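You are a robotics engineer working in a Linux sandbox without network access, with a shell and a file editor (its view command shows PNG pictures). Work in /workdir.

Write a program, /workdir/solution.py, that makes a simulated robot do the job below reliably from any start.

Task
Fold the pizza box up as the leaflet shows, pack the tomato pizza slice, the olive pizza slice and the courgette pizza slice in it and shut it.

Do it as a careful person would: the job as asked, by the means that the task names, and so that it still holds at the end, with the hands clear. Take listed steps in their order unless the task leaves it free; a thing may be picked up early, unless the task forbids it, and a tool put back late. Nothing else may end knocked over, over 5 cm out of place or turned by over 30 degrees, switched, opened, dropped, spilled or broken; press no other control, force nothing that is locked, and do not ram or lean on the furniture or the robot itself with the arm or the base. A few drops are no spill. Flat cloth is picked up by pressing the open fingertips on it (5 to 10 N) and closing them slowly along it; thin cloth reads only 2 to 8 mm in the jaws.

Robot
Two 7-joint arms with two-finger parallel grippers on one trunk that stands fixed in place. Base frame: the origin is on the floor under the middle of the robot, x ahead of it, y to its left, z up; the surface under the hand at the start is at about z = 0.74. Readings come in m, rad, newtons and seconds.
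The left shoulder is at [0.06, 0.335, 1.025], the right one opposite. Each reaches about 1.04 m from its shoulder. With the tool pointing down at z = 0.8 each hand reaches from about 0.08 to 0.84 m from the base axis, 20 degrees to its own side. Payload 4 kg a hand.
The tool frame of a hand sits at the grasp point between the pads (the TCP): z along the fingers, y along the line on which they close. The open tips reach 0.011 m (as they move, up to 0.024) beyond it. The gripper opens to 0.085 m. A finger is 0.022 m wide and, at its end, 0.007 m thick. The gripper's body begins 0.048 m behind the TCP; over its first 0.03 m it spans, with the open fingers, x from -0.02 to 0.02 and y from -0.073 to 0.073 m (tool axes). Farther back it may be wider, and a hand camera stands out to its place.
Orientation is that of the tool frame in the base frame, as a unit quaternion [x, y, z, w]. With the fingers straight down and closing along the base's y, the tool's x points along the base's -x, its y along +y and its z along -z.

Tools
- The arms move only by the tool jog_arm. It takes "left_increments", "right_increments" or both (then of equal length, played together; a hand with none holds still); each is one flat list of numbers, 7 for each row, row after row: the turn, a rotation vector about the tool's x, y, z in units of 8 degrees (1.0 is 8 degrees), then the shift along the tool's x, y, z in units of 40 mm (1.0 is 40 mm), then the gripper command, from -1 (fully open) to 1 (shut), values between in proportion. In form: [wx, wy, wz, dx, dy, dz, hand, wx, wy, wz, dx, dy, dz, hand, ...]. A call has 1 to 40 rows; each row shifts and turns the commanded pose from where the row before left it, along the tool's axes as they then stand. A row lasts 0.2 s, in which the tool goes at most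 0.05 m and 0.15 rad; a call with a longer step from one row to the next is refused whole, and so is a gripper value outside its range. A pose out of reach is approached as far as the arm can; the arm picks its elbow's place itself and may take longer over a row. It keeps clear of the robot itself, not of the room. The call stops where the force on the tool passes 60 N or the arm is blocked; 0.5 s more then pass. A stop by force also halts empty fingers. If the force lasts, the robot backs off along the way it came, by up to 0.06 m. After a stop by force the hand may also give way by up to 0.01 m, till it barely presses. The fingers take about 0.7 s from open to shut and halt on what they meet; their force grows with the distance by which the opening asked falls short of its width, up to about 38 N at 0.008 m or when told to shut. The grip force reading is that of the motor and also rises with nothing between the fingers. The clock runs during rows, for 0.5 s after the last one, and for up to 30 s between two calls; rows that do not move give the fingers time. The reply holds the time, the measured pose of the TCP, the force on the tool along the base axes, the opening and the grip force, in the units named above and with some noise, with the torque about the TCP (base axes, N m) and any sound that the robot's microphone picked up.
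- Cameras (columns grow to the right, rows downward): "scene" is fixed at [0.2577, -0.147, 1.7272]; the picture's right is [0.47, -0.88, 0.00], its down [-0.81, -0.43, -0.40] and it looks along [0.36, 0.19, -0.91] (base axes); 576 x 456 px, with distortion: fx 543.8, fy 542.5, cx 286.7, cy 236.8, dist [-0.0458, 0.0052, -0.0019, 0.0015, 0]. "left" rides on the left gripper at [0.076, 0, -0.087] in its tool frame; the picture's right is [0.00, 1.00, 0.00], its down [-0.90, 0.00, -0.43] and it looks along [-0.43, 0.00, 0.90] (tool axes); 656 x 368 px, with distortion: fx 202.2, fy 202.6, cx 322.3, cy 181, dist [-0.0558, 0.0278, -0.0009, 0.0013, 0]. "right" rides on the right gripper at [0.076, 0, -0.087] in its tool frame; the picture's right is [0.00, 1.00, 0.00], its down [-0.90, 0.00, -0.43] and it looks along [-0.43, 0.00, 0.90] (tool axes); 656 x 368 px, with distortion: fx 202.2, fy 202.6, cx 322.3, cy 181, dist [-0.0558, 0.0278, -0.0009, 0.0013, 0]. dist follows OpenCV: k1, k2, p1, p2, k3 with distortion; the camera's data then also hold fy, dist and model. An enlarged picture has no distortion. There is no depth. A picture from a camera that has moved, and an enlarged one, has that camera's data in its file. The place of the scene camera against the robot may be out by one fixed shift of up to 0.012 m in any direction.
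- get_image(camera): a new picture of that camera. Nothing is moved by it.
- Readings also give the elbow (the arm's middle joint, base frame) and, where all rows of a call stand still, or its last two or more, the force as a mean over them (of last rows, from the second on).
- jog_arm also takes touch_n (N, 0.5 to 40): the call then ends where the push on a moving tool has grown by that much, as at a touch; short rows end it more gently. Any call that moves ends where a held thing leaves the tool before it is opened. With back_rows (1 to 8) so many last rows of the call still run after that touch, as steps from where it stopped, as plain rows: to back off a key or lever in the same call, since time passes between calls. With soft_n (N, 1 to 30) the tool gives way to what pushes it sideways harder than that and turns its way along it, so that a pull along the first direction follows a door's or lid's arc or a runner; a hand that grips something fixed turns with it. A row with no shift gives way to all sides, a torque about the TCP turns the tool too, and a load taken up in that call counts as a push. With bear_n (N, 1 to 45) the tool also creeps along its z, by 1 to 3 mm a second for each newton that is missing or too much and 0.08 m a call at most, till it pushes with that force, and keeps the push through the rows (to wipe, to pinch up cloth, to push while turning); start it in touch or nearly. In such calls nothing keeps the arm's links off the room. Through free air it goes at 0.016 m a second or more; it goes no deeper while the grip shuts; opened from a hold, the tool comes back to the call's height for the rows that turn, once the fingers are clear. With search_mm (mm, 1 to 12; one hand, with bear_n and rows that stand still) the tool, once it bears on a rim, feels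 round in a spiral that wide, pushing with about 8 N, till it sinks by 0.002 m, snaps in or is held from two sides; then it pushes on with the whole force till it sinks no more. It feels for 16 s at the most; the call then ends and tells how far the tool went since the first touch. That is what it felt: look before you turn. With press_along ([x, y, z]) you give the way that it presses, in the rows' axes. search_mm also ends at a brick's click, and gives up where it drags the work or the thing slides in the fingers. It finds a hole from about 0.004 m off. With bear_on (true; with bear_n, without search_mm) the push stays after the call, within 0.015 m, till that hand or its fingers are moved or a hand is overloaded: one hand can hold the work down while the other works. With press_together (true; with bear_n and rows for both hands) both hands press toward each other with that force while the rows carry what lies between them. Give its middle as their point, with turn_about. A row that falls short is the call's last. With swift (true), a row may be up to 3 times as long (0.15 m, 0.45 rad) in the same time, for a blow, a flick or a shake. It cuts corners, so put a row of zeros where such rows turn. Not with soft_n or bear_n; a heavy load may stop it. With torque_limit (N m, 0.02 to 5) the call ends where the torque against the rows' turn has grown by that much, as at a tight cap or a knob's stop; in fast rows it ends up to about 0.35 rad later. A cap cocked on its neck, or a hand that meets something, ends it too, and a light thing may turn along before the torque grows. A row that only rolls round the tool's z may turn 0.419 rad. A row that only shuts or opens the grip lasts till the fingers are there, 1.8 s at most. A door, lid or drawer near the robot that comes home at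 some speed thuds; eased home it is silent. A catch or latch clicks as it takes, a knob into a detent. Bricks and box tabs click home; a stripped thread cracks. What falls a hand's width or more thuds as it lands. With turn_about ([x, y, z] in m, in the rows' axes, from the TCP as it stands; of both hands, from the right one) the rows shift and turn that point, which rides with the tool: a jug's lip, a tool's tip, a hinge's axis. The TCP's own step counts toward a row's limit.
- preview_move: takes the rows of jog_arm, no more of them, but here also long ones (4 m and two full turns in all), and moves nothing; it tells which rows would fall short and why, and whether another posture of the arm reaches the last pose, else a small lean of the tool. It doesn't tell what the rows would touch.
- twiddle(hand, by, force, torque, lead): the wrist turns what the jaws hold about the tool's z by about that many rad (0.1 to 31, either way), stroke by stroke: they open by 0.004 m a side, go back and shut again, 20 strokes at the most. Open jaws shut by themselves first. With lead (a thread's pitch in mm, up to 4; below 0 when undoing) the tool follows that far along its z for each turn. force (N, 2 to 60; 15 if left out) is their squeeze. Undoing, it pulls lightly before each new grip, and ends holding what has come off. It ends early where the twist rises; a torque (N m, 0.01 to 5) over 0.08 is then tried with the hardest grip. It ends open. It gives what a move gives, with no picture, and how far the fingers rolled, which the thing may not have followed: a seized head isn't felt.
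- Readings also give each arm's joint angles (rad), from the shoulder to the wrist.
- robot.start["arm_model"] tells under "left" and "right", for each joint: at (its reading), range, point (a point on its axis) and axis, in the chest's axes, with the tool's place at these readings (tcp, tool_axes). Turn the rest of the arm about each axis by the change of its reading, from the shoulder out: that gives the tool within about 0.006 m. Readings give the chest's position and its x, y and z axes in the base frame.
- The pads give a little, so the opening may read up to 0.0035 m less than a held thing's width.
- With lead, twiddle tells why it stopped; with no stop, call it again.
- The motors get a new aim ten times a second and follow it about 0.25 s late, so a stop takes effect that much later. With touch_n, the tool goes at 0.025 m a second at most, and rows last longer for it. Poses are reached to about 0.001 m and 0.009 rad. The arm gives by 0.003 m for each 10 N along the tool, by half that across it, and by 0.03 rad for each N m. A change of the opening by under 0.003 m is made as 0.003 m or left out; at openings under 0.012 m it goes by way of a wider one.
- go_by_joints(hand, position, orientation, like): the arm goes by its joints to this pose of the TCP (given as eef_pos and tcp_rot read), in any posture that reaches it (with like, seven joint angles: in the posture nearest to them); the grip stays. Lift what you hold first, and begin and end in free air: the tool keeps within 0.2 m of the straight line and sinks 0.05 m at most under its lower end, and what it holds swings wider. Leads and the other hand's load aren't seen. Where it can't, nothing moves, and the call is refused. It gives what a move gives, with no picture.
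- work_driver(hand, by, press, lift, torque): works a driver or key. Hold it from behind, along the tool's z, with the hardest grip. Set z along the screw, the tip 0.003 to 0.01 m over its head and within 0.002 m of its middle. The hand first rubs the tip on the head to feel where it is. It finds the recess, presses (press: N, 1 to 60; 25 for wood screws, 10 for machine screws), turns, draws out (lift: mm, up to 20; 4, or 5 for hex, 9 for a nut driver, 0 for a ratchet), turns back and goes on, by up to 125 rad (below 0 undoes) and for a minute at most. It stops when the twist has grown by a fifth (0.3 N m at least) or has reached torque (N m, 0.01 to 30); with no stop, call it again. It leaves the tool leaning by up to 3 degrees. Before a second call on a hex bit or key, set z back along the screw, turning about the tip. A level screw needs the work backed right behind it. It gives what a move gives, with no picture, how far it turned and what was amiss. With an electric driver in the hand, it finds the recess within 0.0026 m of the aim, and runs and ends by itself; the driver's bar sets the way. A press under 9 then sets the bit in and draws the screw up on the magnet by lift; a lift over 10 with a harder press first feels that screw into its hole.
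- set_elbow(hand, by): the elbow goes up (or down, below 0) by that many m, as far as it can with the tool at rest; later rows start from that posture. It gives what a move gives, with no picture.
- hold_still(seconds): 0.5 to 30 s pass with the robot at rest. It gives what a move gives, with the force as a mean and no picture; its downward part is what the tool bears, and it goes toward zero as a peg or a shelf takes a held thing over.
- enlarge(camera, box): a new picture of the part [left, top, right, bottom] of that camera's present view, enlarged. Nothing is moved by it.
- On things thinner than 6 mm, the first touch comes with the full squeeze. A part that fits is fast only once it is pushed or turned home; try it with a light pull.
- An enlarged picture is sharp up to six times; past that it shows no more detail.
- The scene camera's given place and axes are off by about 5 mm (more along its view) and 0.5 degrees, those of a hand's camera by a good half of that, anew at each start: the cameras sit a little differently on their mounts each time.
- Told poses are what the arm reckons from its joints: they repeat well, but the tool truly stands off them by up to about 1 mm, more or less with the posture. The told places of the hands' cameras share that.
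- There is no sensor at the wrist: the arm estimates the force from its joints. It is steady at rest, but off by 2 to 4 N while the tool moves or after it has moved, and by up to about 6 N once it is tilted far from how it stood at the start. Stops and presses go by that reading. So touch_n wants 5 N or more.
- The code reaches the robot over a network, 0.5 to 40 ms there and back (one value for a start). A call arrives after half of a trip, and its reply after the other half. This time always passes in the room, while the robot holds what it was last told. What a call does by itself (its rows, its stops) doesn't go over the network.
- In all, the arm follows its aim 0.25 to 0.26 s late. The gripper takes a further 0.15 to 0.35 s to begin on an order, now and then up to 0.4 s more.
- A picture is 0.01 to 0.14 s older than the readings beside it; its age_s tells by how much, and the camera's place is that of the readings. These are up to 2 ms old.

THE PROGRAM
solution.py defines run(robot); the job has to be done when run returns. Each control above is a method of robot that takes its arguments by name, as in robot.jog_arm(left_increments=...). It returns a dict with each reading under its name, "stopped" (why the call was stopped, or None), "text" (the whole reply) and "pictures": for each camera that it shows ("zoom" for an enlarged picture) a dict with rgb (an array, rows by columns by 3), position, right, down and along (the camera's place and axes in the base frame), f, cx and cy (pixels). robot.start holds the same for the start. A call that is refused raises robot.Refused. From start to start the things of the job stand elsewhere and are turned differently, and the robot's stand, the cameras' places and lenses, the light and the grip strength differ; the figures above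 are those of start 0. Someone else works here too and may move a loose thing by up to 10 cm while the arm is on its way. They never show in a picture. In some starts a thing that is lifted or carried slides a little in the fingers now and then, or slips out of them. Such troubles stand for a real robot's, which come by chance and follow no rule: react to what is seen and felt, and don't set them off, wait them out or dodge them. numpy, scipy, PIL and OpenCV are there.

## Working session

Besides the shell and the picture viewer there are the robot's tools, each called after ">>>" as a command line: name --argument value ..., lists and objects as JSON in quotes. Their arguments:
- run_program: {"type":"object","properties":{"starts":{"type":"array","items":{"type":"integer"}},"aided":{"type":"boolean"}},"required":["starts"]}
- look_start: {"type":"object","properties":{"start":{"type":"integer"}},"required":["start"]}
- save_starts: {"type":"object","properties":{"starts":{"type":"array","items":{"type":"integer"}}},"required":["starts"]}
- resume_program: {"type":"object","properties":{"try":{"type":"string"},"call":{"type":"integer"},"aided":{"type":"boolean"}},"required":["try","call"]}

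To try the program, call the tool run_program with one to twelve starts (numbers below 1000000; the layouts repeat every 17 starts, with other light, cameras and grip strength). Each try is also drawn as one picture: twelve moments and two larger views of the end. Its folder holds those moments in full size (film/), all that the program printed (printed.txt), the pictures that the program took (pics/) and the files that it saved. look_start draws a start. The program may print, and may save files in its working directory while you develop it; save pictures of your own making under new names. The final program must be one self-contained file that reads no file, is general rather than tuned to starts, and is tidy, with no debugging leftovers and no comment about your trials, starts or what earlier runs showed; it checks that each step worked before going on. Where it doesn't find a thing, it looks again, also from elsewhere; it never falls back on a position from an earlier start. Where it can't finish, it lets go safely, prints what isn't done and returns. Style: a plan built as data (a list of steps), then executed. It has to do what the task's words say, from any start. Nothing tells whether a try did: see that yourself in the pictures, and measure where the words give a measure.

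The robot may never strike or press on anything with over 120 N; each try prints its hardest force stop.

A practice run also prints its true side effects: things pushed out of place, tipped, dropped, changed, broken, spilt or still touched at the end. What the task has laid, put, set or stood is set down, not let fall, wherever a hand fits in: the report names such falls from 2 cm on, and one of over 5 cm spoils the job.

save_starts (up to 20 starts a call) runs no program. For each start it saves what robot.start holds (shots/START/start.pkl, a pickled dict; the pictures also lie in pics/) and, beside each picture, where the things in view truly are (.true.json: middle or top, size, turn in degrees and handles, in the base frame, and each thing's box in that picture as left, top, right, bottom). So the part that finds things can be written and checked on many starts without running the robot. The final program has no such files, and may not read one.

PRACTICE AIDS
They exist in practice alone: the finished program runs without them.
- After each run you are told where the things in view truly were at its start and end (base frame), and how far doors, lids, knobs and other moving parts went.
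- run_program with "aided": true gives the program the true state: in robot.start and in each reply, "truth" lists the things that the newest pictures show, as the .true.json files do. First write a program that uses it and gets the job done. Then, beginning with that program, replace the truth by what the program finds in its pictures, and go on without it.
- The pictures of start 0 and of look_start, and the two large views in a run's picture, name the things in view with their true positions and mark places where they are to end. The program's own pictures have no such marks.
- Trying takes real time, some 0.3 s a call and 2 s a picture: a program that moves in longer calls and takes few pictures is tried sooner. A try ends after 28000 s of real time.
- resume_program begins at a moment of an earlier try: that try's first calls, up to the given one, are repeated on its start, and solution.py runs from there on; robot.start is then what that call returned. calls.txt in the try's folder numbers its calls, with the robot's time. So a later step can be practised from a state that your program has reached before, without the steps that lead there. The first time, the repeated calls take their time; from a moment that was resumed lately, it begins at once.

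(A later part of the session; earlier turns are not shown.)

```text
truly, at the start (base frame, m): pizza box middle [0.489, 0.09, 0.741], turned -1.0 degrees; tomato pizza slice middle [0.499, -0.333, 0.762], turned -82.0 degrees; pizza box inside top [0.489, 0.092, 0.743], turned -1.0 degrees; olive pizza slice middle [0.576, -0.326, 0.762], turned -88.0 degrees; courgette pizza slice middle [0.654, -0.32, 0.762], turned -89.0 degrees; pizza box left side middle [0.372, 0.093, 0.741], turned to 0.0 degrees (shut 90.0, open 0.0); pizza box left front ear middle [0.37, -0.015, 0.741], turned to -0.0 degrees (shut 90.0, open 0.0); pizza box front wall middle [0.487, -0.017, 0.741], turned to -0.0 degrees (shut 90.0, open 0.0); pizza box wall top middle [0.486, -0.046, 0.741], turned to -0.0 degrees (shut 90.0, open 0.0); pizza box left back ear middle [0.375, 0.199, 0.741], turned to 0.0 degrees (shut 90.0, open 0.0); pizza box inner wall middle [0.485, -0.075, 0.741], turned to -0.0 degrees (shut 90.0, open 0.0); pizza board middle [0.576, -0.326, 0.746], turned -85.0 degrees; pizza box back wall middle [0.492, 0.197, 0.741], turned to -0.0 degrees (shut 90.0, open 0.0); pizza box right side middle [0.606, 0.087, 0.741], turned to 0.0 degrees (shut 90.0, open 0.0); pizza box right front ear middle [0.604, -0.02, 0.741], turned to -0.0 degrees (shut 90.0, open 0.0); pizza box left lid wing middle [0.387, 0.305, 0.741], turned to 0.0 degrees (shut 90.0, open 0.0)
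truly, at the end (base frame, m): pizza box middle [0.506, 0.155, 0.742], turned 1.0 degrees; tomato pizza slice middle [0.499, -0.333, 0.762], turned -82.0 degrees; pizza box inside top [0.506, 0.157, 0.743], turned 1.0 degrees; olive pizza slice middle [0.576, -0.326, 0.762], turned -88.0 degrees; courgette pizza slice middle [0.654, -0.32, 0.762], turned -89.0 degrees; pizza box wall top middle [0.507, 0.076, 0.792], turned to 92.4 degrees (shut 90.0, open 0.0); pizza box inner wall middle [0.507, 0.08, 0.767], turned to 86.7 degrees (shut 90.0, open 0.0); pizza box front wall middle [0.507, 0.073, 0.767], turned to 89.5 degrees (shut 90.0, open 0.0); pizza box right front ear middle [0.569, 0.077, 0.767], turned to 89.6 degrees (shut 90.0, open 0.0); pizza box right side middle [0.597, 0.156, 0.767], turned to 90.8 degrees (shut 90.0, open 0.0); pizza box left side middle [0.415, 0.154, 0.767], turned to 90.8 degrees (shut 90.0, open 0.0); pizza box right back ear middle [0.568, 0.234, 0.767], turned to 89.0 degrees (shut 90.0, open 0.0); pizza box left back ear middle [0.443, 0.233, 0.767], turned to 88.8 degrees (shut 90.0, open 0.0); pizza box back wall middle [0.505, 0.262, 0.741], turned to -0.0 degrees (shut 90.0, open 0.0); pizza box lid flap middle [0.502, 0.462, 0.742], turned to 0.0 degrees (shut 90.0, open 0.0); pizza box lid middle [0.503, 0.364, 0.741], turned to 0.0 degrees (shut 90.0, open 0.0)
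truly, parts that move: pizza box left side turns from 90 (shut) to 0 (open) degrees: 0 at the start, 0 to 159 on the way, 90.8 at the end; pizza box left front ear turns from 90 (shut) to 0 (open) degrees: -0 at the start, -72.5 to 166.8 on the way, 89.6 at the end; pizza box front wall turns from 90 (shut) to 0 (open) degrees: -0 at the start, -0 to 90.7 on the way, 89.5 at the end; pizza box wall top turns from 90 (shut) to 0 (open) degrees: -0 at the start, -0 to 93.8 on the way, 92.4 at the end; pizza box left back ear turns from 90 (shut) to 0 (open) degrees: 0 at the start, -72.4 to 171.8 on the way, 88.8 at the end; pizza box inner wall turns from 90 (shut) to 0 (open) degrees: -0 at the start, -0 to 135.1 on the way, 86.7 at the end; pizza box back wall turns from 90 (shut) to 0 (open) degrees: -0 at the start, -0.1 to -0 on the way, -0 at the end; pizza box right side turns from 90 (shut) to 0 (open) degrees: 0 at the start, 0 to 158 on the way, 90.8 at the end
fold the near wing up: go_by_joints was refused: it found no way there; nothing moved
fold the near wing up: go_by_joints was refused: it found no way there; nothing moved
fold the near wing up: go_by_joints was refused: it found no way there; nothing moved
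fold the near wing up: go_by_joints was refused: it found no way there; nothing moved
fold the near wing up: go_by_joints was refused: it found no way there; nothing moved
Not done: fold the near wing up; fold the far wing up; fold the flap up; lift the lid off the table; fold the back wall up; pack the tomato slice; pack the olive slice; make room for the third slice; pack the courgette slice; shut the lid

start 2034: the program ran to its end; ended at 734 s after 371 calls; force stops 0; side effects: none; picture: runs/073_start2034/film.png
truly, at the start (base frame, m): pizza box middle [0.589, 0.225, 0.741], turned 0.0 degrees; tomato pizza slice middle [0.524, -0.095, 0.762], turned -154.0 degrees; pizza box inside top [0.589, 0.227, 0.743], turned 0.0 degrees; olive pizza slice middle [0.555, -0.167, 0.762], turned -160.0 degrees; courgette pizza slice middle [0.585, -0.239, 0.762], turned -160.0 degrees; pizza box left side middle [0.472, 0.225, 0.741], turned to 0.0 degrees (shut 90.0, open 0.0); pizza box left back ear middle [0.472, 0.332, 0.741], turned to 0.0 degrees (shut 90.0, open 0.0); pizza box back wall middle [0.589, 0.333, 0.741], turned to -0.0 degrees (shut 90.0, open 0.0); pizza box left front ear middle [0.473, 0.117, 0.741], turned to -0.0 degrees (shut 90.0, open 0.0); pizza box front wall middle [0.59, 0.118, 0.741], turned to -0.0 degrees (shut 90.0, open 0.0); pizza box left lid wing middle [0.482, 0.438, 0.741], turned to 0.0 degrees (shut 90.0, open 0.0); pizza board middle [0.555, -0.167, 0.746], turned -157.0 degrees; pizza box wall top middle [0.59, 0.089, 0.741], turned to -0.0 degrees (shut 90.0, open 0.0); pizza box lid middle [0.589, 0.435, 0.741], turned to 0.0 degrees (shut 90.0, open 0.0); pizza box inner wall middle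 [0.59, 0.061, 0.741], turned to -0.0 degrees (shut 90.0, open 0.0); pizza box right side middle [0.707, 0.226, 0.741], turned to 0.0 degrees (shut 90.0, open 0.0)
truly, at the end (base frame, m): pizza box middle [0.51, 0.152, 0.741], turned 0.0 degrees; pizza box wall top middle [0.51, 0.074, 0.792], turned to 93.2 degrees (shut 90.0, open 0.0); pizza box back wall middle [0.511, 0.235, 0.767], turned to 87.5 degrees (shut 90.0, open 0.0); pizza box lid middle [0.51, 0.16, 0.792], turned to 92.8 degrees (shut 90.0, open 0.0); pizza box front wall middle [0.51, 0.071, 0.767], turned to 89.5 degrees (shut 90.0, open 0.0); pizza box inner wall middle [0.51, 0.078, 0.767], turned to 86.0 degrees (shut 90.0, open 0.0); pizza box lid flap middle [0.51, 0.082, 0.77], turned to 86.9 degrees (shut 90.0, open 0.0); pizza box left lid wing middle [0.425, 0.157, 0.772], turned to 93.2 degrees (shut 90.0, open 0.0); pizza box right lid wing middle [0.596, 0.156, 0.772], turned to 93.0 degrees (shut 90.0, open 0.0); pizza board middle [0.555, -0.167, 0.746], turned -157.0 degrees; pizza box left side middle [0.419, 0.153, 0.767], turned to 89.8 degrees (shut 90.0, open 0.0); pizza box right side middle [0.602, 0.152, 0.767], turned to 90.9 degrees (shut 90.0, open 0.0); box leaflet middle [0.877, 0.151, 0.873], turned -106.0 degrees
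truly, parts that move: pizza box left side turns from 90 (shut) to 0 (open) degrees: 0 at the start, 0 to 158.7 on the way, 89.8 at the end; pizza box left back ear turns from 90 (shut) to 0 (open) degrees: 0 at the start, -71.4 to 171.6 on the way, 89.5 at the end; pizza box back wall turns from 90 (shut) to 0 (open) degrees: -0 at the start, -0.2 to 90.5 on the way, 87.5 at the end; pizza box left front ear turns from 90 (shut) to 0 (open) degrees: -0 at the start, -71.5 to 168.2 on the way, 89.6 at the end; pizza box front wall turns from 90 (shut) to 0 (open) degrees: -0 at the start, -0 to 90.7 on the way, 89.5 at the end; pizza box left lid wing turns from 90 (shut) to 0 (open) degrees: 0 at the start, 0 to 158 on the way, 93.2 at the end; pizza box wall top turns from 90 (shut) to 0 (open) degrees: -0 at the start, -0 to 94.9 on the way, 93.2 at the end; pizza box lid turns from 90 (shut) to 0 (open) degrees: 0 at the start, -0.1 to 92.8 on the way, 92.8 at the end

start 2035: the program ran to its end; ended at 761 s after 381 calls; force stops 0; side effects: none; picture: runs/073_start2035/film.png
truly, at the start (base frame, m): pizza box middle [0.636, 0.193, 0.741], turned 19.0 degrees; tomato pizza slice middle [0.658, -0.135, 0.762], turned -179.0 degrees; pizza box inside top [0.635, 0.195, 0.743], turned 19.0 degrees; olive pizza slice middle [0.656, -0.213, 0.762], turned 175.0 degrees; courgette pizza slice middle [0.653, -0.291, 0.762], turned 175.0 degrees; pizza box left side middle [0.525, 0.155, 0.741], turned to 0.0 degrees (shut 90.0, open 0.0); pizza box left back ear middle [0.49, 0.256, 0.741], turned to 0.0 degrees (shut 90.0, open 0.0); pizza box left front ear middle [0.56, 0.053, 0.741], turned to -0.0 degrees (shut 90.0, open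 0.0); pizza box back wall middle [0.601, 0.295, 0.741], turned to -0.0 degrees (shut 90.0, open 0.0); pizza board middle [0.656, -0.213, 0.746], turned 178.0 degrees; pizza box left lid wing middle [0.465, 0.359, 0.741], turned to 0.0 degrees (shut 90.0, open 0.0); pizza box front wall middle [0.671, 0.092, 0.741], turned to -0.0 degrees (shut 90.0, open 0.0); pizza box wall top middle [0.68, 0.065, 0.741], turned to -0.0 degrees (shut 90.0, open 0.0); pizza box lid middle [0.567, 0.391, 0.741], turned to 0.0 degrees (shut 90.0, open 0.0); pizza box inner wall middle [0.69, 0.038, 0.741], turned to -0.0 degrees (shut 90.0, open 0.0); pizza box right side middle [0.746, 0.232, 0.741], turned to 0.0 degrees (shut 90.0, open 0.0)
truly, at the end (base frame, m): pizza box wall top middle [0.563, 0.071, 0.792], turned to 92.0 degrees (shut 90.0, open 0.0); pizza box back wall middle [0.559, 0.233, 0.767], turned to 87.5 degrees (shut 90.0, open 0.0); pizza box lid middle [0.561, 0.157, 0.792], turned to 92.6 degrees (shut 90.0, open 0.0); pizza box front wall middle [0.563, 0.068, 0.767], turned to 89.5 degrees (shut 90.0, open 0.0); pizza box inner wall middle [0.563, 0.075, 0.767], turned to 87.2 degrees (shut 90.0, open 0.0); pizza box lid flap middle [0.563, 0.08, 0.771], turned to 87.1 degrees (shut 90.0, open 0.0); pizza box right lid wing middle [0.647, 0.156, 0.773], turned to 92.3 degrees (shut 90.0, open 0.0); pizza box left lid wing middle [0.475, 0.152, 0.773], turned to 93.9 degrees (shut 90.0, open 0.0); pizza box right side middle [0.652, 0.152, 0.767], turned to 91.4 degrees (shut 90.0, open 0.0); pizza box left side middle [0.47, 0.148, 0.767], turned to 89.9 degrees (shut 90.0, open 0.0); pizza board middle [0.656, -0.213, 0.746], turned 178.0 degrees; box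 leaflet middle [0.927, 0.072, 0.873], turned -82.0 degrees
truly, parts that move: pizza box left side turns from 90 (shut) to 0 (open) degrees: 0 at the start, 0 to 159.4 on the way, 89.9 at the end; pizza box left back ear turns from 90 (shut) to 0 (open) degrees: 0 at the start, -73.7 to 171.5 on the way, 89.5 at the end; pizza box left front ear turns from 90 (shut) to 0 (open) degrees: -0 at the start, -73.8 to 168.6 on the way, 89.6 at the end; pizza box back wall turns from 90 (shut) to 0 (open) degrees: -0 at the start, -0.1 to 90.5 on the way, 87.5 at the end; pizza box left lid wing turns from 90 (shut) to 0 (open) degrees: 0 at the start, 0 to 159.1 on the way, 93.9 at the end; pizza box front wall turns from 90 (shut) to 0 (open) degrees: -0 at the start, -0 to 90.7 on the way, 89.5 at the end; pizza box wall top turns from 90 (shut) to 0 (open) degrees: -0 at the start, -0 to 93.9 on the way, 92 at the end; pizza box lid turns from 90 (shut) to 0 (open) degrees: 0 at the start, 0 to 92.6 on the way, 92.6 at the end

start 2036: the program ran to its end; ended at 734 s after 366 calls; force stops 0; side effects: none; picture: runs/073_start2036/film.png
truly, at the start (base frame, m): pizza box middle [0.511, 0.176, 0.741], turned 13.0 degrees; tomato pizza slice middle [0.655, -0.15, 0.762], turned 139.0 degrees; pizza box inside top [0.511, 0.177, 0.743], turned 13.0 degrees; olive pizza slice middle [0.601, -0.206, 0.762], turned 133.0 degrees; courgette pizza slice middle [0.547, -0.263, 0.762], turned 133.0 degrees; pizza box back wall middle [0.487, 0.28, 0.741], turned to -0.0 degrees (shut 90.0, open 0.0); pizza box left side middle [0.397, 0.149, 0.741], turned to 0.0 degrees (shut 90.0, open 0.0); pizza box left back ear middle [0.373, 0.253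, 0.741], turned to 0.0 degrees (shut 90.0, open 0.0); pizza box right side middle [0.625, 0.202, 0.741], turned to 0.0 degrees (shut 90.0, open 0.0); pizza box right back ear middle [0.601, 0.306, 0.741], turned to 0.0 degrees (shut 90.0, open 0.0); pizza box front wall middle [0.535, 0.071, 0.741], turned to -0.0 degrees (shut 90.0, open 0.0); pizza box lid middle [0.463, 0.379, 0.741], turned to 0.0 degrees (shut 90.0, open 0.0); pizza box wall top middle [0.542, 0.043, 0.741], turned to -0.0 degrees (shut 90.0, open 0.0); pizza box left lid wing middle [0.359, 0.358, 0.741], turned to 0.0 degrees (shut 90.0, open 0.0); pizza box left front ear middle [0.422, 0.044, 0.741], turned to -0.0 degrees (shut 90.0, open 0.0); pizza box right lid wing middle [0.566, 0.407, 0.741], turned to 0.0 degrees (shut 90.0, open 0.0)
truly, at the end (base frame, m): pizza box wall top middle [0.517, 0.092, 0.792], turned to 93.0 degrees (shut 90.0, open 0.0); pizza box back wall middle [0.517, 0.253, 0.767], turned to 87.5 degrees (shut 90.0, open 0.0); pizza box lid middle [0.517, 0.178, 0.793], turned to 92.1 degrees (shut 90.0, open 0.0); pizza box front wall middle [0.517, 0.089, 0.767], turned to 89.5 degrees (shut 90.0, open 0.0); pizza box lid flap middle [0.517, 0.1, 0.772], turned to 87.5 degrees (shut 90.0, open 0.0); pizza box inner wall middle [0.517, 0.096, 0.767], turned to 86.2 degrees (shut 90.0, open 0.0); pizza box left lid wing middle [0.432, 0.174, 0.773], turned to 93.5 degrees (shut 90.0, open 0.0); pizza box right lid wing middle [0.604, 0.174, 0.773], turned to 91.9 degrees (shut 90.0, open 0.0); pizza box right side middle [0.609, 0.171, 0.767], turned to 90.5 degrees (shut 90.0, open 0.0); pizza box left side middle [0.426, 0.171, 0.767], turned to 90.1 degrees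 (shut 90.0, open 0.0); pizza board middle [0.601, -0.206, 0.746], turned 136.0 degrees; box leaflet middle [0.83, 0.184, 0.873], turned -100.0 degrees
truly, parts that move: pizza box back wall turns from 90 (shut) to 0 (open) degrees: -0 at the start, -0.2 to 90.5 on the way, 87.5 at the end; pizza box left side turns from 90 (shut) to 0 (open) degrees: 0 at the start, 0 to 158.4 on the way, 90.1 at the end; pizza box left back ear turns from 90 (shut) to 0 (open) degrees: 0 at the start, -70.5 to 171.6 on the way, 89.5 at the end; pizza box right side turns from 90 (shut) to 0 (open) degrees: 0 at the start, 0 to 157.9 on the way, 90.5 at the end; pizza box right back ear turns from 90 (shut) to 0 (open) degrees: 0 at the start, -68.9 to 171.7 on the way, 89.5 at the end; pizza box front wall turns from 90 (shut) to 0 (open) degrees: -0 at the start, -0.1 to 90.7 on the way, 89.5 at the end; pizza box lid turns from 90 (shut) to 0 (open) degrees: 0 at the start, 0 to 92.1 on the way, 92.1 at the end; pizza box wall top turns from 90 (shut) to 0 (open) degrees: -0 at the start, -0 to 95 on the way, 93 at the end
lift the lid off the table: go_by_joints was refused: it found no way there; nothing moved

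start 2037: the program ran to its end; ended at 752 s after 390 calls; force stops 0; side effects: none; picture: runs/073_start2037/film.png
truly, at the start (base frame, m): pizza box middle [0.599, 0.178, 0.741], turned 3.0 degrees; tomato pizza slice middle [0.504, -0.094, 0.762], turned -93.0 degrees; pizza box inside top [0.599, 0.18, 0.743], turned 3.0 degrees; olive pizza slice middle [0.582, -0.102, 0.762], turned -99.0 degrees; courgette pizza slice middle [0.659, -0.11, 0.762], turned -99.0 degrees; pizza box back wall middle [0.592, 0.285, 0.741], turned to -0.0 degrees (shut 90.0, open 0.0); pizza box left back ear middle [0.475, 0.277, 0.741], turned to 0.0 degrees (shut 90.0, open 0.0); pizza box lid middle [0.586, 0.387, 0.741], turned to 0.0 degrees (shut 90.0, open 0.0); pizza box left side middle [0.482, 0.171, 0.741], turned to 0.0 degrees (shut 90.0, open 0.0); pizza box left lid wing middle [0.479, 0.384, 0.741], turned to 0.0 degrees (shut 90.0, open 0.0); pizza box right back ear middle [0.709, 0.291, 0.741], turned to 0.0 degrees (shut 90.0, open 0.0); pizza box right lid wing middle [0.692, 0.396, 0.741], turned to 0.0 degrees (shut 90.0, open 0.0); pizza box right side middle [0.716, 0.185, 0.741], turned to 0.0 degrees (shut 90.0, open 0.0); pizza box lid flap middle [0.58, 0.484, 0.741], turned to 0.0 degrees (shut 90.0, open 0.0); pizza box front wall middle [0.605, 0.071, 0.741], turned to -0.0 degrees (shut 90.0, open 0.0); pizza board middle [0.582, -0.102, 0.746], turned -96.0 degrees
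truly, at the end (base frame, m): pizza box middle [0.517, 0.158, 0.741], turned 0.0 degrees; pizza box wall top middle [0.518, 0.08, 0.792], turned to 92.9 degrees (shut 90.0, open 0.0); pizza box back wall middle [0.517, 0.241, 0.767], turned to 87.5 degrees (shut 90.0, open 0.0); pizza box lid middle [0.517, 0.165, 0.792], turned to 92.9 degrees (shut 90.0, open 0.0); pizza box front wall middle [0.518, 0.076, 0.767], turned to 89.5 degrees (shut 90.0, open 0.0); pizza box inner wall middle [0.518, 0.083, 0.767], turned to 86.3 degrees (shut 90.0, open 0.0); pizza box lid flap middle [0.518, 0.088, 0.77], turned to 86.8 degrees (shut 90.0, open 0.0); pizza board middle [0.582, -0.102, 0.746], turned -96.0 degrees; pizza box left lid wing middle [0.431, 0.161, 0.772], turned to 91.6 degrees (shut 90.0, open 0.0); pizza box right lid wing middle [0.604, 0.163, 0.772], turned to 92.4 degrees (shut 90.0, open 0.0); pizza box left side middle [0.426, 0.157, 0.767], turned to 90.0 degrees (shut 90.0, open 0.0); pizza box right side middle [0.608, 0.159, 0.767], turned to 91.3 degrees (shut 90.0, open 0.0); box leaflet middle [0.852, 0.285, 0.873], turned -92.0 degrees
truly, parts that move: pizza box back wall turns from 90 (shut) to 0 (open) degrees: -0 at the start, -0.3 to 90.5 on the way, 87.5 at the end; pizza box left back ear turns from 90 (shut) to 0 (open) degrees: 0 at the start, -68.7 to 172 on the way, 89.5 at the end; pizza box lid turns from 90 (shut) to 0 (open) degrees: 0 at the start, -0.1 to 92.9 on the way, 92.9 at the end; pizza box left side turns from 90 (shut) to 0 (open) degrees: 0 at the start, 0 to 157.8 on the way, 90 at the end; pizza box left lid wing turns from 90 (shut) to 0 (open) degrees: 0 at the start, 0 to 154.9 on the way, 91.6 at the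 end; pizza box right back ear turns from 90 (shut) to 0 (open) degrees: 0 at the start, -69.5 to 170.7 on the way, 89.5 at the end; pizza box right lid wing turns from 90 (shut) to 0 (open) degrees: 0 at the start, 0 to 156.5 on the way, 92.4 at the end; pizza box right side turns from 90 (shut) to 0 (open) degrees: 0 at the start, 0 to 158.1 on the way, 91.3 at the end
lift the lid off the table: go_by_joints was refused: it found no way there; nothing moved

start 2038: the program ran to its end; ended at 732 s after 371 calls; force stops 0; side effects: none; picture: runs/073_start2038/film.png
truly, at the start (base frame, m): pizza box middle [0.567, 0.169, 0.741], turned 19.0 degrees; tomato pizza slice middle [0.562, -0.281, 0.762], turned 1.0 degrees; pizza box inside top [0.567, 0.17, 0.743], turned 19.0 degrees; olive pizza slice middle [0.564, -0.203, 0.762], turned -5.0 degrees; courgette pizza slice middle [0.567, -0.126, 0.762], turned -5.0 degrees; pizza board middle [0.564, -0.203, 0.746], turned -2.0 degrees; pizza box back wall middle [0.532, 0.27, 0.741], turned to -0.0 degrees (shut 90.0, open 0.0); pizza box left side middle [0.456, 0.13, 0.741], turned to 0.0 degrees (shut 90.0, open 0.0); pizza box left back ear middle [0.422, 0.231, 0.741], turned to 0.0 degrees (shut 90.0, open 0.0); pizza box front wall middle [0.602, 0.067, 0.741], turned to -0.0 degrees (shut 90.0, open 0.0); pizza box left front ear middle [0.492, 0.029, 0.741], turned to -0.0 degrees (shut 90.0, open 0.0); pizza box right side middle [0.678, 0.207, 0.741], turned to 0.0 degrees (shut 90.0, open 0.0); pizza box lid middle [0.499, 0.366, 0.741], turned to 0.0 degrees (shut 90.0, open 0.0); pizza box right back ear middle [0.643, 0.308, 0.741], turned to 0.0 degrees (shut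 90.0, open 0.0); pizza box left lid wing middle [0.397, 0.335, 0.741], turned to 0.0 degrees (shut 90.0, open 0.0); pizza box wall top middle [0.612, 0.04, 0.741], turned to -0.0 degrees (shut 90.0, open 0.0)
truly, at the end (base frame, m): pizza box wall top middle [0.537, 0.07, 0.792], turned to 93.3 degrees (shut 90.0, open 0.0); pizza box back wall middle [0.531, 0.231, 0.767], turned to 87.5 degrees (shut 90.0, open 0.0); pizza box lid middle [0.534, 0.156, 0.792], turned to 92.6 degrees (shut 90.0, open 0.0); pizza box front wall middle [0.538, 0.067, 0.767], turned to 89.5 degrees (shut 90.0, open 0.0); pizza box lid flap middle [0.537, 0.079, 0.771], turned to 87.1 degrees (shut 90.0, open 0.0); pizza box inner wall middle [0.537, 0.074, 0.767], turned to 85.9 degrees (shut 90.0, open 0.0); pizza box left lid wing middle [0.448, 0.149, 0.773], turned to 92.0 degrees (shut 90.0, open 0.0); pizza box right lid wing middle [0.62, 0.156, 0.773], turned to 92.7 degrees (shut 90.0, open 0.0); pizza box left side middle [0.443, 0.145, 0.767], turned to 89.7 degrees (shut 90.0, open 0.0); pizza box right side middle [0.625, 0.152, 0.767], turned to 91.0 degrees (shut 90.0, open 0.0); pizza board middle [0.564, -0.203, 0.746], turned -2.0 degrees; box leaflet middle [0.844, 0.175, 0.873], turned -89.0 degrees
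truly, parts that move: pizza box back wall turns from 90 (shut) to 0 (open) degrees: -0 at the start, -0.2 to 90.5 on the way, 87.5 at the end; pizza box left side turns from 90 (shut) to 0 (open) degrees: 0 at the start, 0 to 158.6 on the way, 89.7 at the end; pizza box left back ear turns from 90 (shut) to 0 (open) degrees: 0 at the start, -71.2 to 172 on the way, 89.4 at the end; pizza box front wall turns from 90 (shut) to 0 (open) degrees: -0 at the start, -0 to 90.7 on the way, 89.5 at the end; pizza box left front ear turns from 90 (shut) to 0 (open) degrees: -0 at the start, -71.3 to 168.3 on the way, 89.6 at the end; pizza box right side turns from 90 (shut) to 0 (open) degrees: 0 at the start, 0 to 158.1 on the way, 91 at the end; pizza box lid turns from 90 (shut) to 0 (open) degrees: 0 at the start, 0 to 92.6 on the way, 92.6 at the end; pizza box right back ear turns from 90 (shut) to 0 (open) degrees: 0 at the start, -69.5 to 171.1 on the way, 89.5 at the end

start 2039: the program ran to its end; ended at 755 s after 381 calls; force stops 0; side effects: none; picture: runs/073_start2039/film.png
truly, at the start (base frame, m): pizza box middle [0.633, 0.184, 0.741], turned 6.0 degrees; tomato pizza slice middle [0.664, -0.223, 0.762], turned 5.0 degrees; pizza box inside top [0.633, 0.186, 0.743], turned 6.0 degrees; olive pizza slice middle [0.662, -0.145, 0.762], turned -1.0 degrees; courgette pizza slice middle [0.66, -0.067, 0.762], turned -2.0 degrees; pizza box left side middle [0.517, 0.173, 0.741], turned to 0.0 degrees (shut 90.0, open 0.0); pizza box left back ear middle [0.507, 0.279, 0.741], turned to 0.0 degrees (shut 90.0, open 0.0); pizza box back wall middle [0.623, 0.291, 0.741], turned to -0.0 degrees (shut 90.0, open 0.0); pizza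 box left front ear middle [0.527, 0.066, 0.741], turned to -0.0 degrees (shut 90.0, open 0.0); pizza box left lid wing middle [0.506, 0.385, 0.741], turned to 0.0 degrees (shut 90.0, open 0.0); pizza box front wall middle [0.644, 0.077, 0.741], turned to -0.0 degrees (shut 90.0, open 0.0); pizza box lid middle [0.613, 0.393, 0.741], turned to 0.0 degrees (shut 90.0, open 0.0); pizza box wall top middle [0.647, 0.049, 0.741], turned to -0.0 degrees (shut 90.0, open 0.0); pizza box inner wall middle [0.649, 0.02, 0.741], turned to -0.0 degrees (shut 90.0, open 0.0); pizza box right side middle [0.75, 0.196, 0.741], turned to 0.0 degrees (shut 90.0, open 0.0); pizza box right back ear middle [0.739, 0.302, 0.741], turned to 0.0 degrees (shut 90.0, open 0.0)
truly, at the end (base frame, m): pizza box middle [0.559, 0.154, 0.741], turned 0.0 degrees; pizza box wall top middle [0.559, 0.075, 0.792], turned to 92.8 degrees (shut 90.0, open 0.0); pizza box back wall middle [0.559, 0.237, 0.767], turned to 87.5 degrees (shut 90.0, open 0.0); pizza box lid middle [0.559, 0.161, 0.793], turned to 92.4 degrees (shut 90.0, open 0.0); pizza box front wall middle [0.559, 0.072, 0.767], turned to 89.5 degrees (shut 90.0, open 0.0); pizza box lid flap middle [0.559, 0.084, 0.772], turned to 87.2 degrees (shut 90.0, open 0.0); pizza box inner wall middle [0.559, 0.079, 0.767], turned to 86.4 degrees (shut 90.0, open 0.0); pizza box left lid wing middle [0.473, 0.158, 0.773], turned to 92.4 degrees (shut 90.0, open 0.0); pizza box right lid wing middle [0.645, 0.158, 0.773], turned to 91.4 degrees (shut 90.0, open 0.0); pizza box right side middle [0.65, 0.154, 0.767], turned to 90.5 degrees (shut 90.0, open 0.0); pizza box left side middle [0.467, 0.154, 0.767], turned to 89.7 degrees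 (shut 90.0, open 0.0); pizza board middle [0.662, -0.145, 0.746], turned 2.0 degrees; box leaflet middle [0.943, 0.205, 0.873], turned -76.0 degrees
truly, parts that move: pizza box left side turns from 90 (shut) to 0 (open) degrees: 0 at the start, 0 to 157.8 on the way, 89.7 at the end; pizza box left back ear turns from 90 (shut) to 0 (open) degrees: 0 at the start, -68.6 to 170.9 on the way, 89.4 at the end; pizza box back wall turns from 90 (shut) to 0 (open) degrees: -0 at the start, -1.4 to 90.5 on the way, 87.5 at the end; pizza box left front ear turns from 90 (shut) to 0 (open) degrees: -0 at the start, -68.6 to 169.1 on the way, 89.6 at the end; pizza box left lid wing turns from 90 (shut) to 0 (open) degrees: 0 at the start, 0 to 156.6 on the way, 92.4 at the end; pizza box front wall turns from 90 (shut) to 0 (open) degrees: -0 at the start, -0 to 90.7 on the way, 89.5 at the end; pizza box lid turns from 90 (shut) to 0 (open) degrees: 0 at the start, -0.4 to 92.4 on the way, 92.4 at the end; pizza box wall top turns from 90 (shut) to 0 (open) degrees: -0 at the start, -0 to 95 on the way, 92.8 at the end

start 2040: the program ran to its end; ended at 758 s after 381 calls; force stops 0; side effects: none; picture: runs/073_start2040/film.png
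truly, at the start (base frame, m): pizza box middle [0.581, 0.099, 0.741], turned -11.0 degrees; tomato pizza slice middle [0.662, -0.339, 0.762], turned -7.0 degrees; pizza box inside top [0.581, 0.101, 0.743], turned -11.0 degrees; olive pizza slice middle [0.676, -0.262, 0.762], turned -13.0 degrees; courgette pizza slice middle [0.69, -0.185, 0.762], turned -13.0 degrees; pizza box left back ear middle [0.487, 0.227, 0.741], turned to 0.0 degrees (shut 90.0, open 0.0); pizza box left side middle [0.466, 0.122, 0.741], turned to 0.0 degrees (shut 90.0, open 0.0); pizza box back wall middle [0.602, 0.204, 0.741], turned to -0.0 degrees (shut 90.0, open 0.0); pizza board middle [0.676, -0.262, 0.746], turned -10.0 degrees; pizza box left lid wing middle [0.517, 0.328, 0.741], turned to 0.0 degrees (shut 90.0, open 0.0); pizza box lid middle [0.621, 0.304, 0.741], turned to 0.0 degrees (shut 90.0, open 0.0); pizza box left front ear middle [0.445, 0.016, 0.741], turned to -0.0 degrees (shut 90.0, open 0.0); pizza box front wall middle [0.56, -0.006, 0.741], turned to -0.0 degrees (shut 90.0, open 0.0); pizza box right back ear middle [0.716, 0.181, 0.741], turned to 0.0 degrees (shut 90.0, open 0.0); pizza box right side middle [0.696, 0.076, 0.741], turned to 0.0 degrees (shut 90.0, open 0.0); pizza box wall top middle [0.554, -0.034, 0.741], turned to -0.0 degrees (shut 90.0, open 0.0)
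truly, at the end (base frame, m): pizza box middle [0.517, 0.134, 0.741], turned 1.0 degrees; pizza box wall top middle [0.518, 0.055, 0.792], turned to 92.7 degrees (shut 90.0, open 0.0); pizza box back wall middle [0.515, 0.216, 0.767], turned to 87.4 degrees (shut 90.0, open 0.0); pizza box lid middle [0.517, 0.141, 0.794], turned to 91.6 degrees (shut 90.0, open 0.0); pizza box front wall middle [0.519, 0.052, 0.767], turned to 89.5 degrees (shut 90.0, open 0.0); pizza box lid flap middle [0.518, 0.063, 0.774], turned to 87.9 degrees (shut 90.0, open 0.0); pizza box inner wall middle [0.518, 0.059, 0.767], turned to 86.5 degrees (shut 90.0, open 0.0); pizza box right lid wing middle [0.603, 0.139, 0.774], turned to 91.7 degrees (shut 90.0, open 0.0); pizza box left lid wing middle [0.43, 0.135, 0.774], turned to 91.7 degrees (shut 90.0, open 0.0); pizza box right side middle [0.608, 0.136, 0.767], turned to 90.9 degrees (shut 90.0, open 0.0); pizza box left side middle [0.425, 0.132, 0.767], turned to 89.9 degrees (shut 90.0, open 0.0); pizza board middle [0.676, -0.262, 0.746], turned -10.0 degrees; box leaflet middle [0.873, 0.135, 0.873], turned -100.0 degrees
truly, parts that move: pizza box left back ear turns from 90 (shut) to 0 (open) degrees: 0 at the start, -72 to 171.4 on the way, 89.4 at the end; pizza box left side turns from 90 (shut) to 0 (open) degrees: 0 at the start, 0 to 158.9 on the way, 89.9 at the end; pizza box back wall turns from 90 (shut) to 0 (open) degrees: -0 at the start, -0.2 to 90.5 on the way, 87.4 at the end; pizza box left lid wing turns from 90 (shut) to 0 (open) degrees: 0 at the start, 0 to 155.3 on the way, 91.7 at the end; pizza box lid turns from 90 (shut) to 0 (open) degrees: 0 at the start, 0 to 91.6 on the way, 91.6 at the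 end; pizza box left front ear turns from 90 (shut) to 0 (open) degrees: -0 at the start, -72 to 167.1 on the way, 89.6 at the end; pizza box front wall turns from 90 (shut) to 0 (open) degrees: -0 at the start, -0 to 90.6 on the way, 89.5 at the end; pizza box right back ear turns from 90 (shut) to 0 (open) degrees: 0 at the start, -64 to 171.9 on the way, 89.5 at the end

start 2041: the program ran to its end; ended at 737 s after 373 calls; force stops 0; side effects: none; picture: runs/073_start2041/film.png
truly, at the start (base frame, m): pizza box middle [0.644, 0.27, 0.741], turned 4.0 degrees; tomato pizza slice middle [0.681, -0.099, 0.762], turned -112.0 degrees; pizza box inside top [0.643, 0.272, 0.743], turned 4.0 degrees; olive pizza slice middle [0.751, -0.133, 0.762], turned -118.0 degrees; courgette pizza slice middle [0.821, -0.167, 0.762], turned -119.0 degrees; pizza box left back ear middle [0.519, 0.368, 0.741], turned to 0.0 degrees (shut 90.0, open 0.0); pizza box left side middle [0.527, 0.262, 0.741], turned to 0.0 degrees (shut 90.0, open 0.0); pizza box back wall middle [0.636, 0.377, 0.741], turned to -0.0 degrees (shut 90.0, open 0.0); pizza box left lid wing middle [0.522, 0.474, 0.741], turned to 0.0 degrees (shut 90.0, open 0.0); pizza box lid middle [0.628, 0.479, 0.741], turned to 0.0 degrees (shut 90.0, open 0.0); pizza box left front ear middle [0.535, 0.154, 0.741], turned to -0.0 degrees (shut 90.0, open 0.0); pizza box front wall middle [0.651, 0.163, 0.741], turned to -0.0 degrees (shut 90.0, open 0.0); pizza box right back ear middle [0.752, 0.385, 0.741], turned to 0.0 degrees (shut 90.0, open 0.0); pizza box wall top middle [0.653, 0.134, 0.741], turned to -0.0 degrees (shut 90.0, open 0.0); pizza box right side middle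 [0.76, 0.279, 0.741], turned to 0.0 degrees (shut 90.0, open 0.0); pizza box right lid wing middle [0.735, 0.49, 0.741], turned to 0.0 degrees (shut 90.0, open 0.0)
truly, at the end (base frame, m): pizza box wall top middle [0.558, 0.087, 0.792], turned to 93.2 degrees (shut 90.0, open 0.0); pizza box back wall middle [0.559, 0.249, 0.767], turned to 87.5 degrees (shut 90.0, open 0.0); pizza box lid middle [0.558, 0.173, 0.792], turned to 92.6 degrees (shut 90.0, open 0.0); pizza box front wall middle [0.558, 0.084, 0.767], turned to 89.5 degrees (shut 90.0, open 0.0); pizza box inner wall middle [0.558, 0.091, 0.767], turned to 86.0 degrees (shut 90.0, open 0.0); pizza box lid flap middle [0.558, 0.096, 0.771], turned to 87.0 degrees (shut 90.0, open 0.0); pizza box left lid wing middle [0.472, 0.17, 0.773], turned to 92.5 degrees (shut 90.0, open 0.0); pizza box right lid wing middle [0.645, 0.17, 0.773], turned to 92.4 degrees (shut 90.0, open 0.0); pizza box left side middle [0.467, 0.166, 0.767], turned to 89.7 degrees (shut 90.0, open 0.0); pizza box right side middle [0.65, 0.166, 0.767], turned to 90.4 degrees (shut 90.0, open 0.0); pizza board middle [0.751, -0.133, 0.746], turned -116.0 degrees; box leaflet middle [0.901, 0.228, 0.873], turned -87.0 degrees
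truly, parts that move: pizza box left back ear turns from 90 (shut) to 0 (open) degrees: 0 at the start, -70 to 171.9 on the way, 89.4 at the end; pizza box left side turns from 90 (shut) to 0 (open) degrees: 0 at the start, 0 to 158.2 on the way, 89.7 at the end; pizza box back wall turns from 90 (shut) to 0 (open) degrees: -0 at the start, -0.1 to 90.5 on the way, 87.5 at the end; pizza box left lid wing turns from 90 (shut) to 0 (open) degrees: 0 at the start, 0 to 156.7 on the way, 92.5 at the end; pizza box lid turns from 90 (shut) to 0 (open) degrees: 0 at the start, 0 to 92.6 on the way, 92.6 at the end; pizza box left front ear turns from 90 (shut) to 0 (open) degrees: -0 at the start, -70.1 to 168.8 on the way, 89.6 at the end; pizza box front wall turns from 90 (shut) to 0 (open) degrees: -0 at the start, -0.1 to 90.7 on the way, 89.5 at the end; pizza box right back ear turns from 90 (shut) to 0 (open) degrees: 0 at the start, -69.3 to 170.6 on the way, 89.5 at the end
```

```bash
cd /workdir; ls runs/073_start2033; tail -32 runs/073_start2033/calls.txt | cut -c1-330; echo; grep -n -i -B3 -A3 refus runs/073_start2030/calls.txt | cut -c1-330
```

```text
calls.txt
film
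film.png
pics
printed.txt
solution.py
157 342.1 s get_image
158 342.1 s get_image
159 350.1 s go_by_joints
160 356.6 s go_by_joints
161 361.6 s go_by_joints
162 363.1 s jog_arm
163 363.1 s get_image
164 363.1 s get_image
165 370.5 s go_by_joints
166 371.4 s jog_arm
167 377.9 s go_by_joints
168 378.8 s go_by_joints
169 378.8 s get_image
170 378.9 s get_image
171 386.3 s go_by_joints
172 387.3 s jog_arm
173 393.7 s go_by_joints
174 395.3 s go_by_joints
175 395.3 s get_image
176 395.3 s get_image
177 402.4 s go_by_joints
178 404.1 s jog_arm
179 411.0 s go_by_joints
180 411.9 s go_by_joints
181 411.9 s get_image
182 411.9 s get_image
183 419.3 s go_by_joints
184 420.2 s jog_arm
185 426.7 s go_by_joints
186 427.6 s go_by_joints
187 427.6 s get_image
188 427.7 s get_image
```

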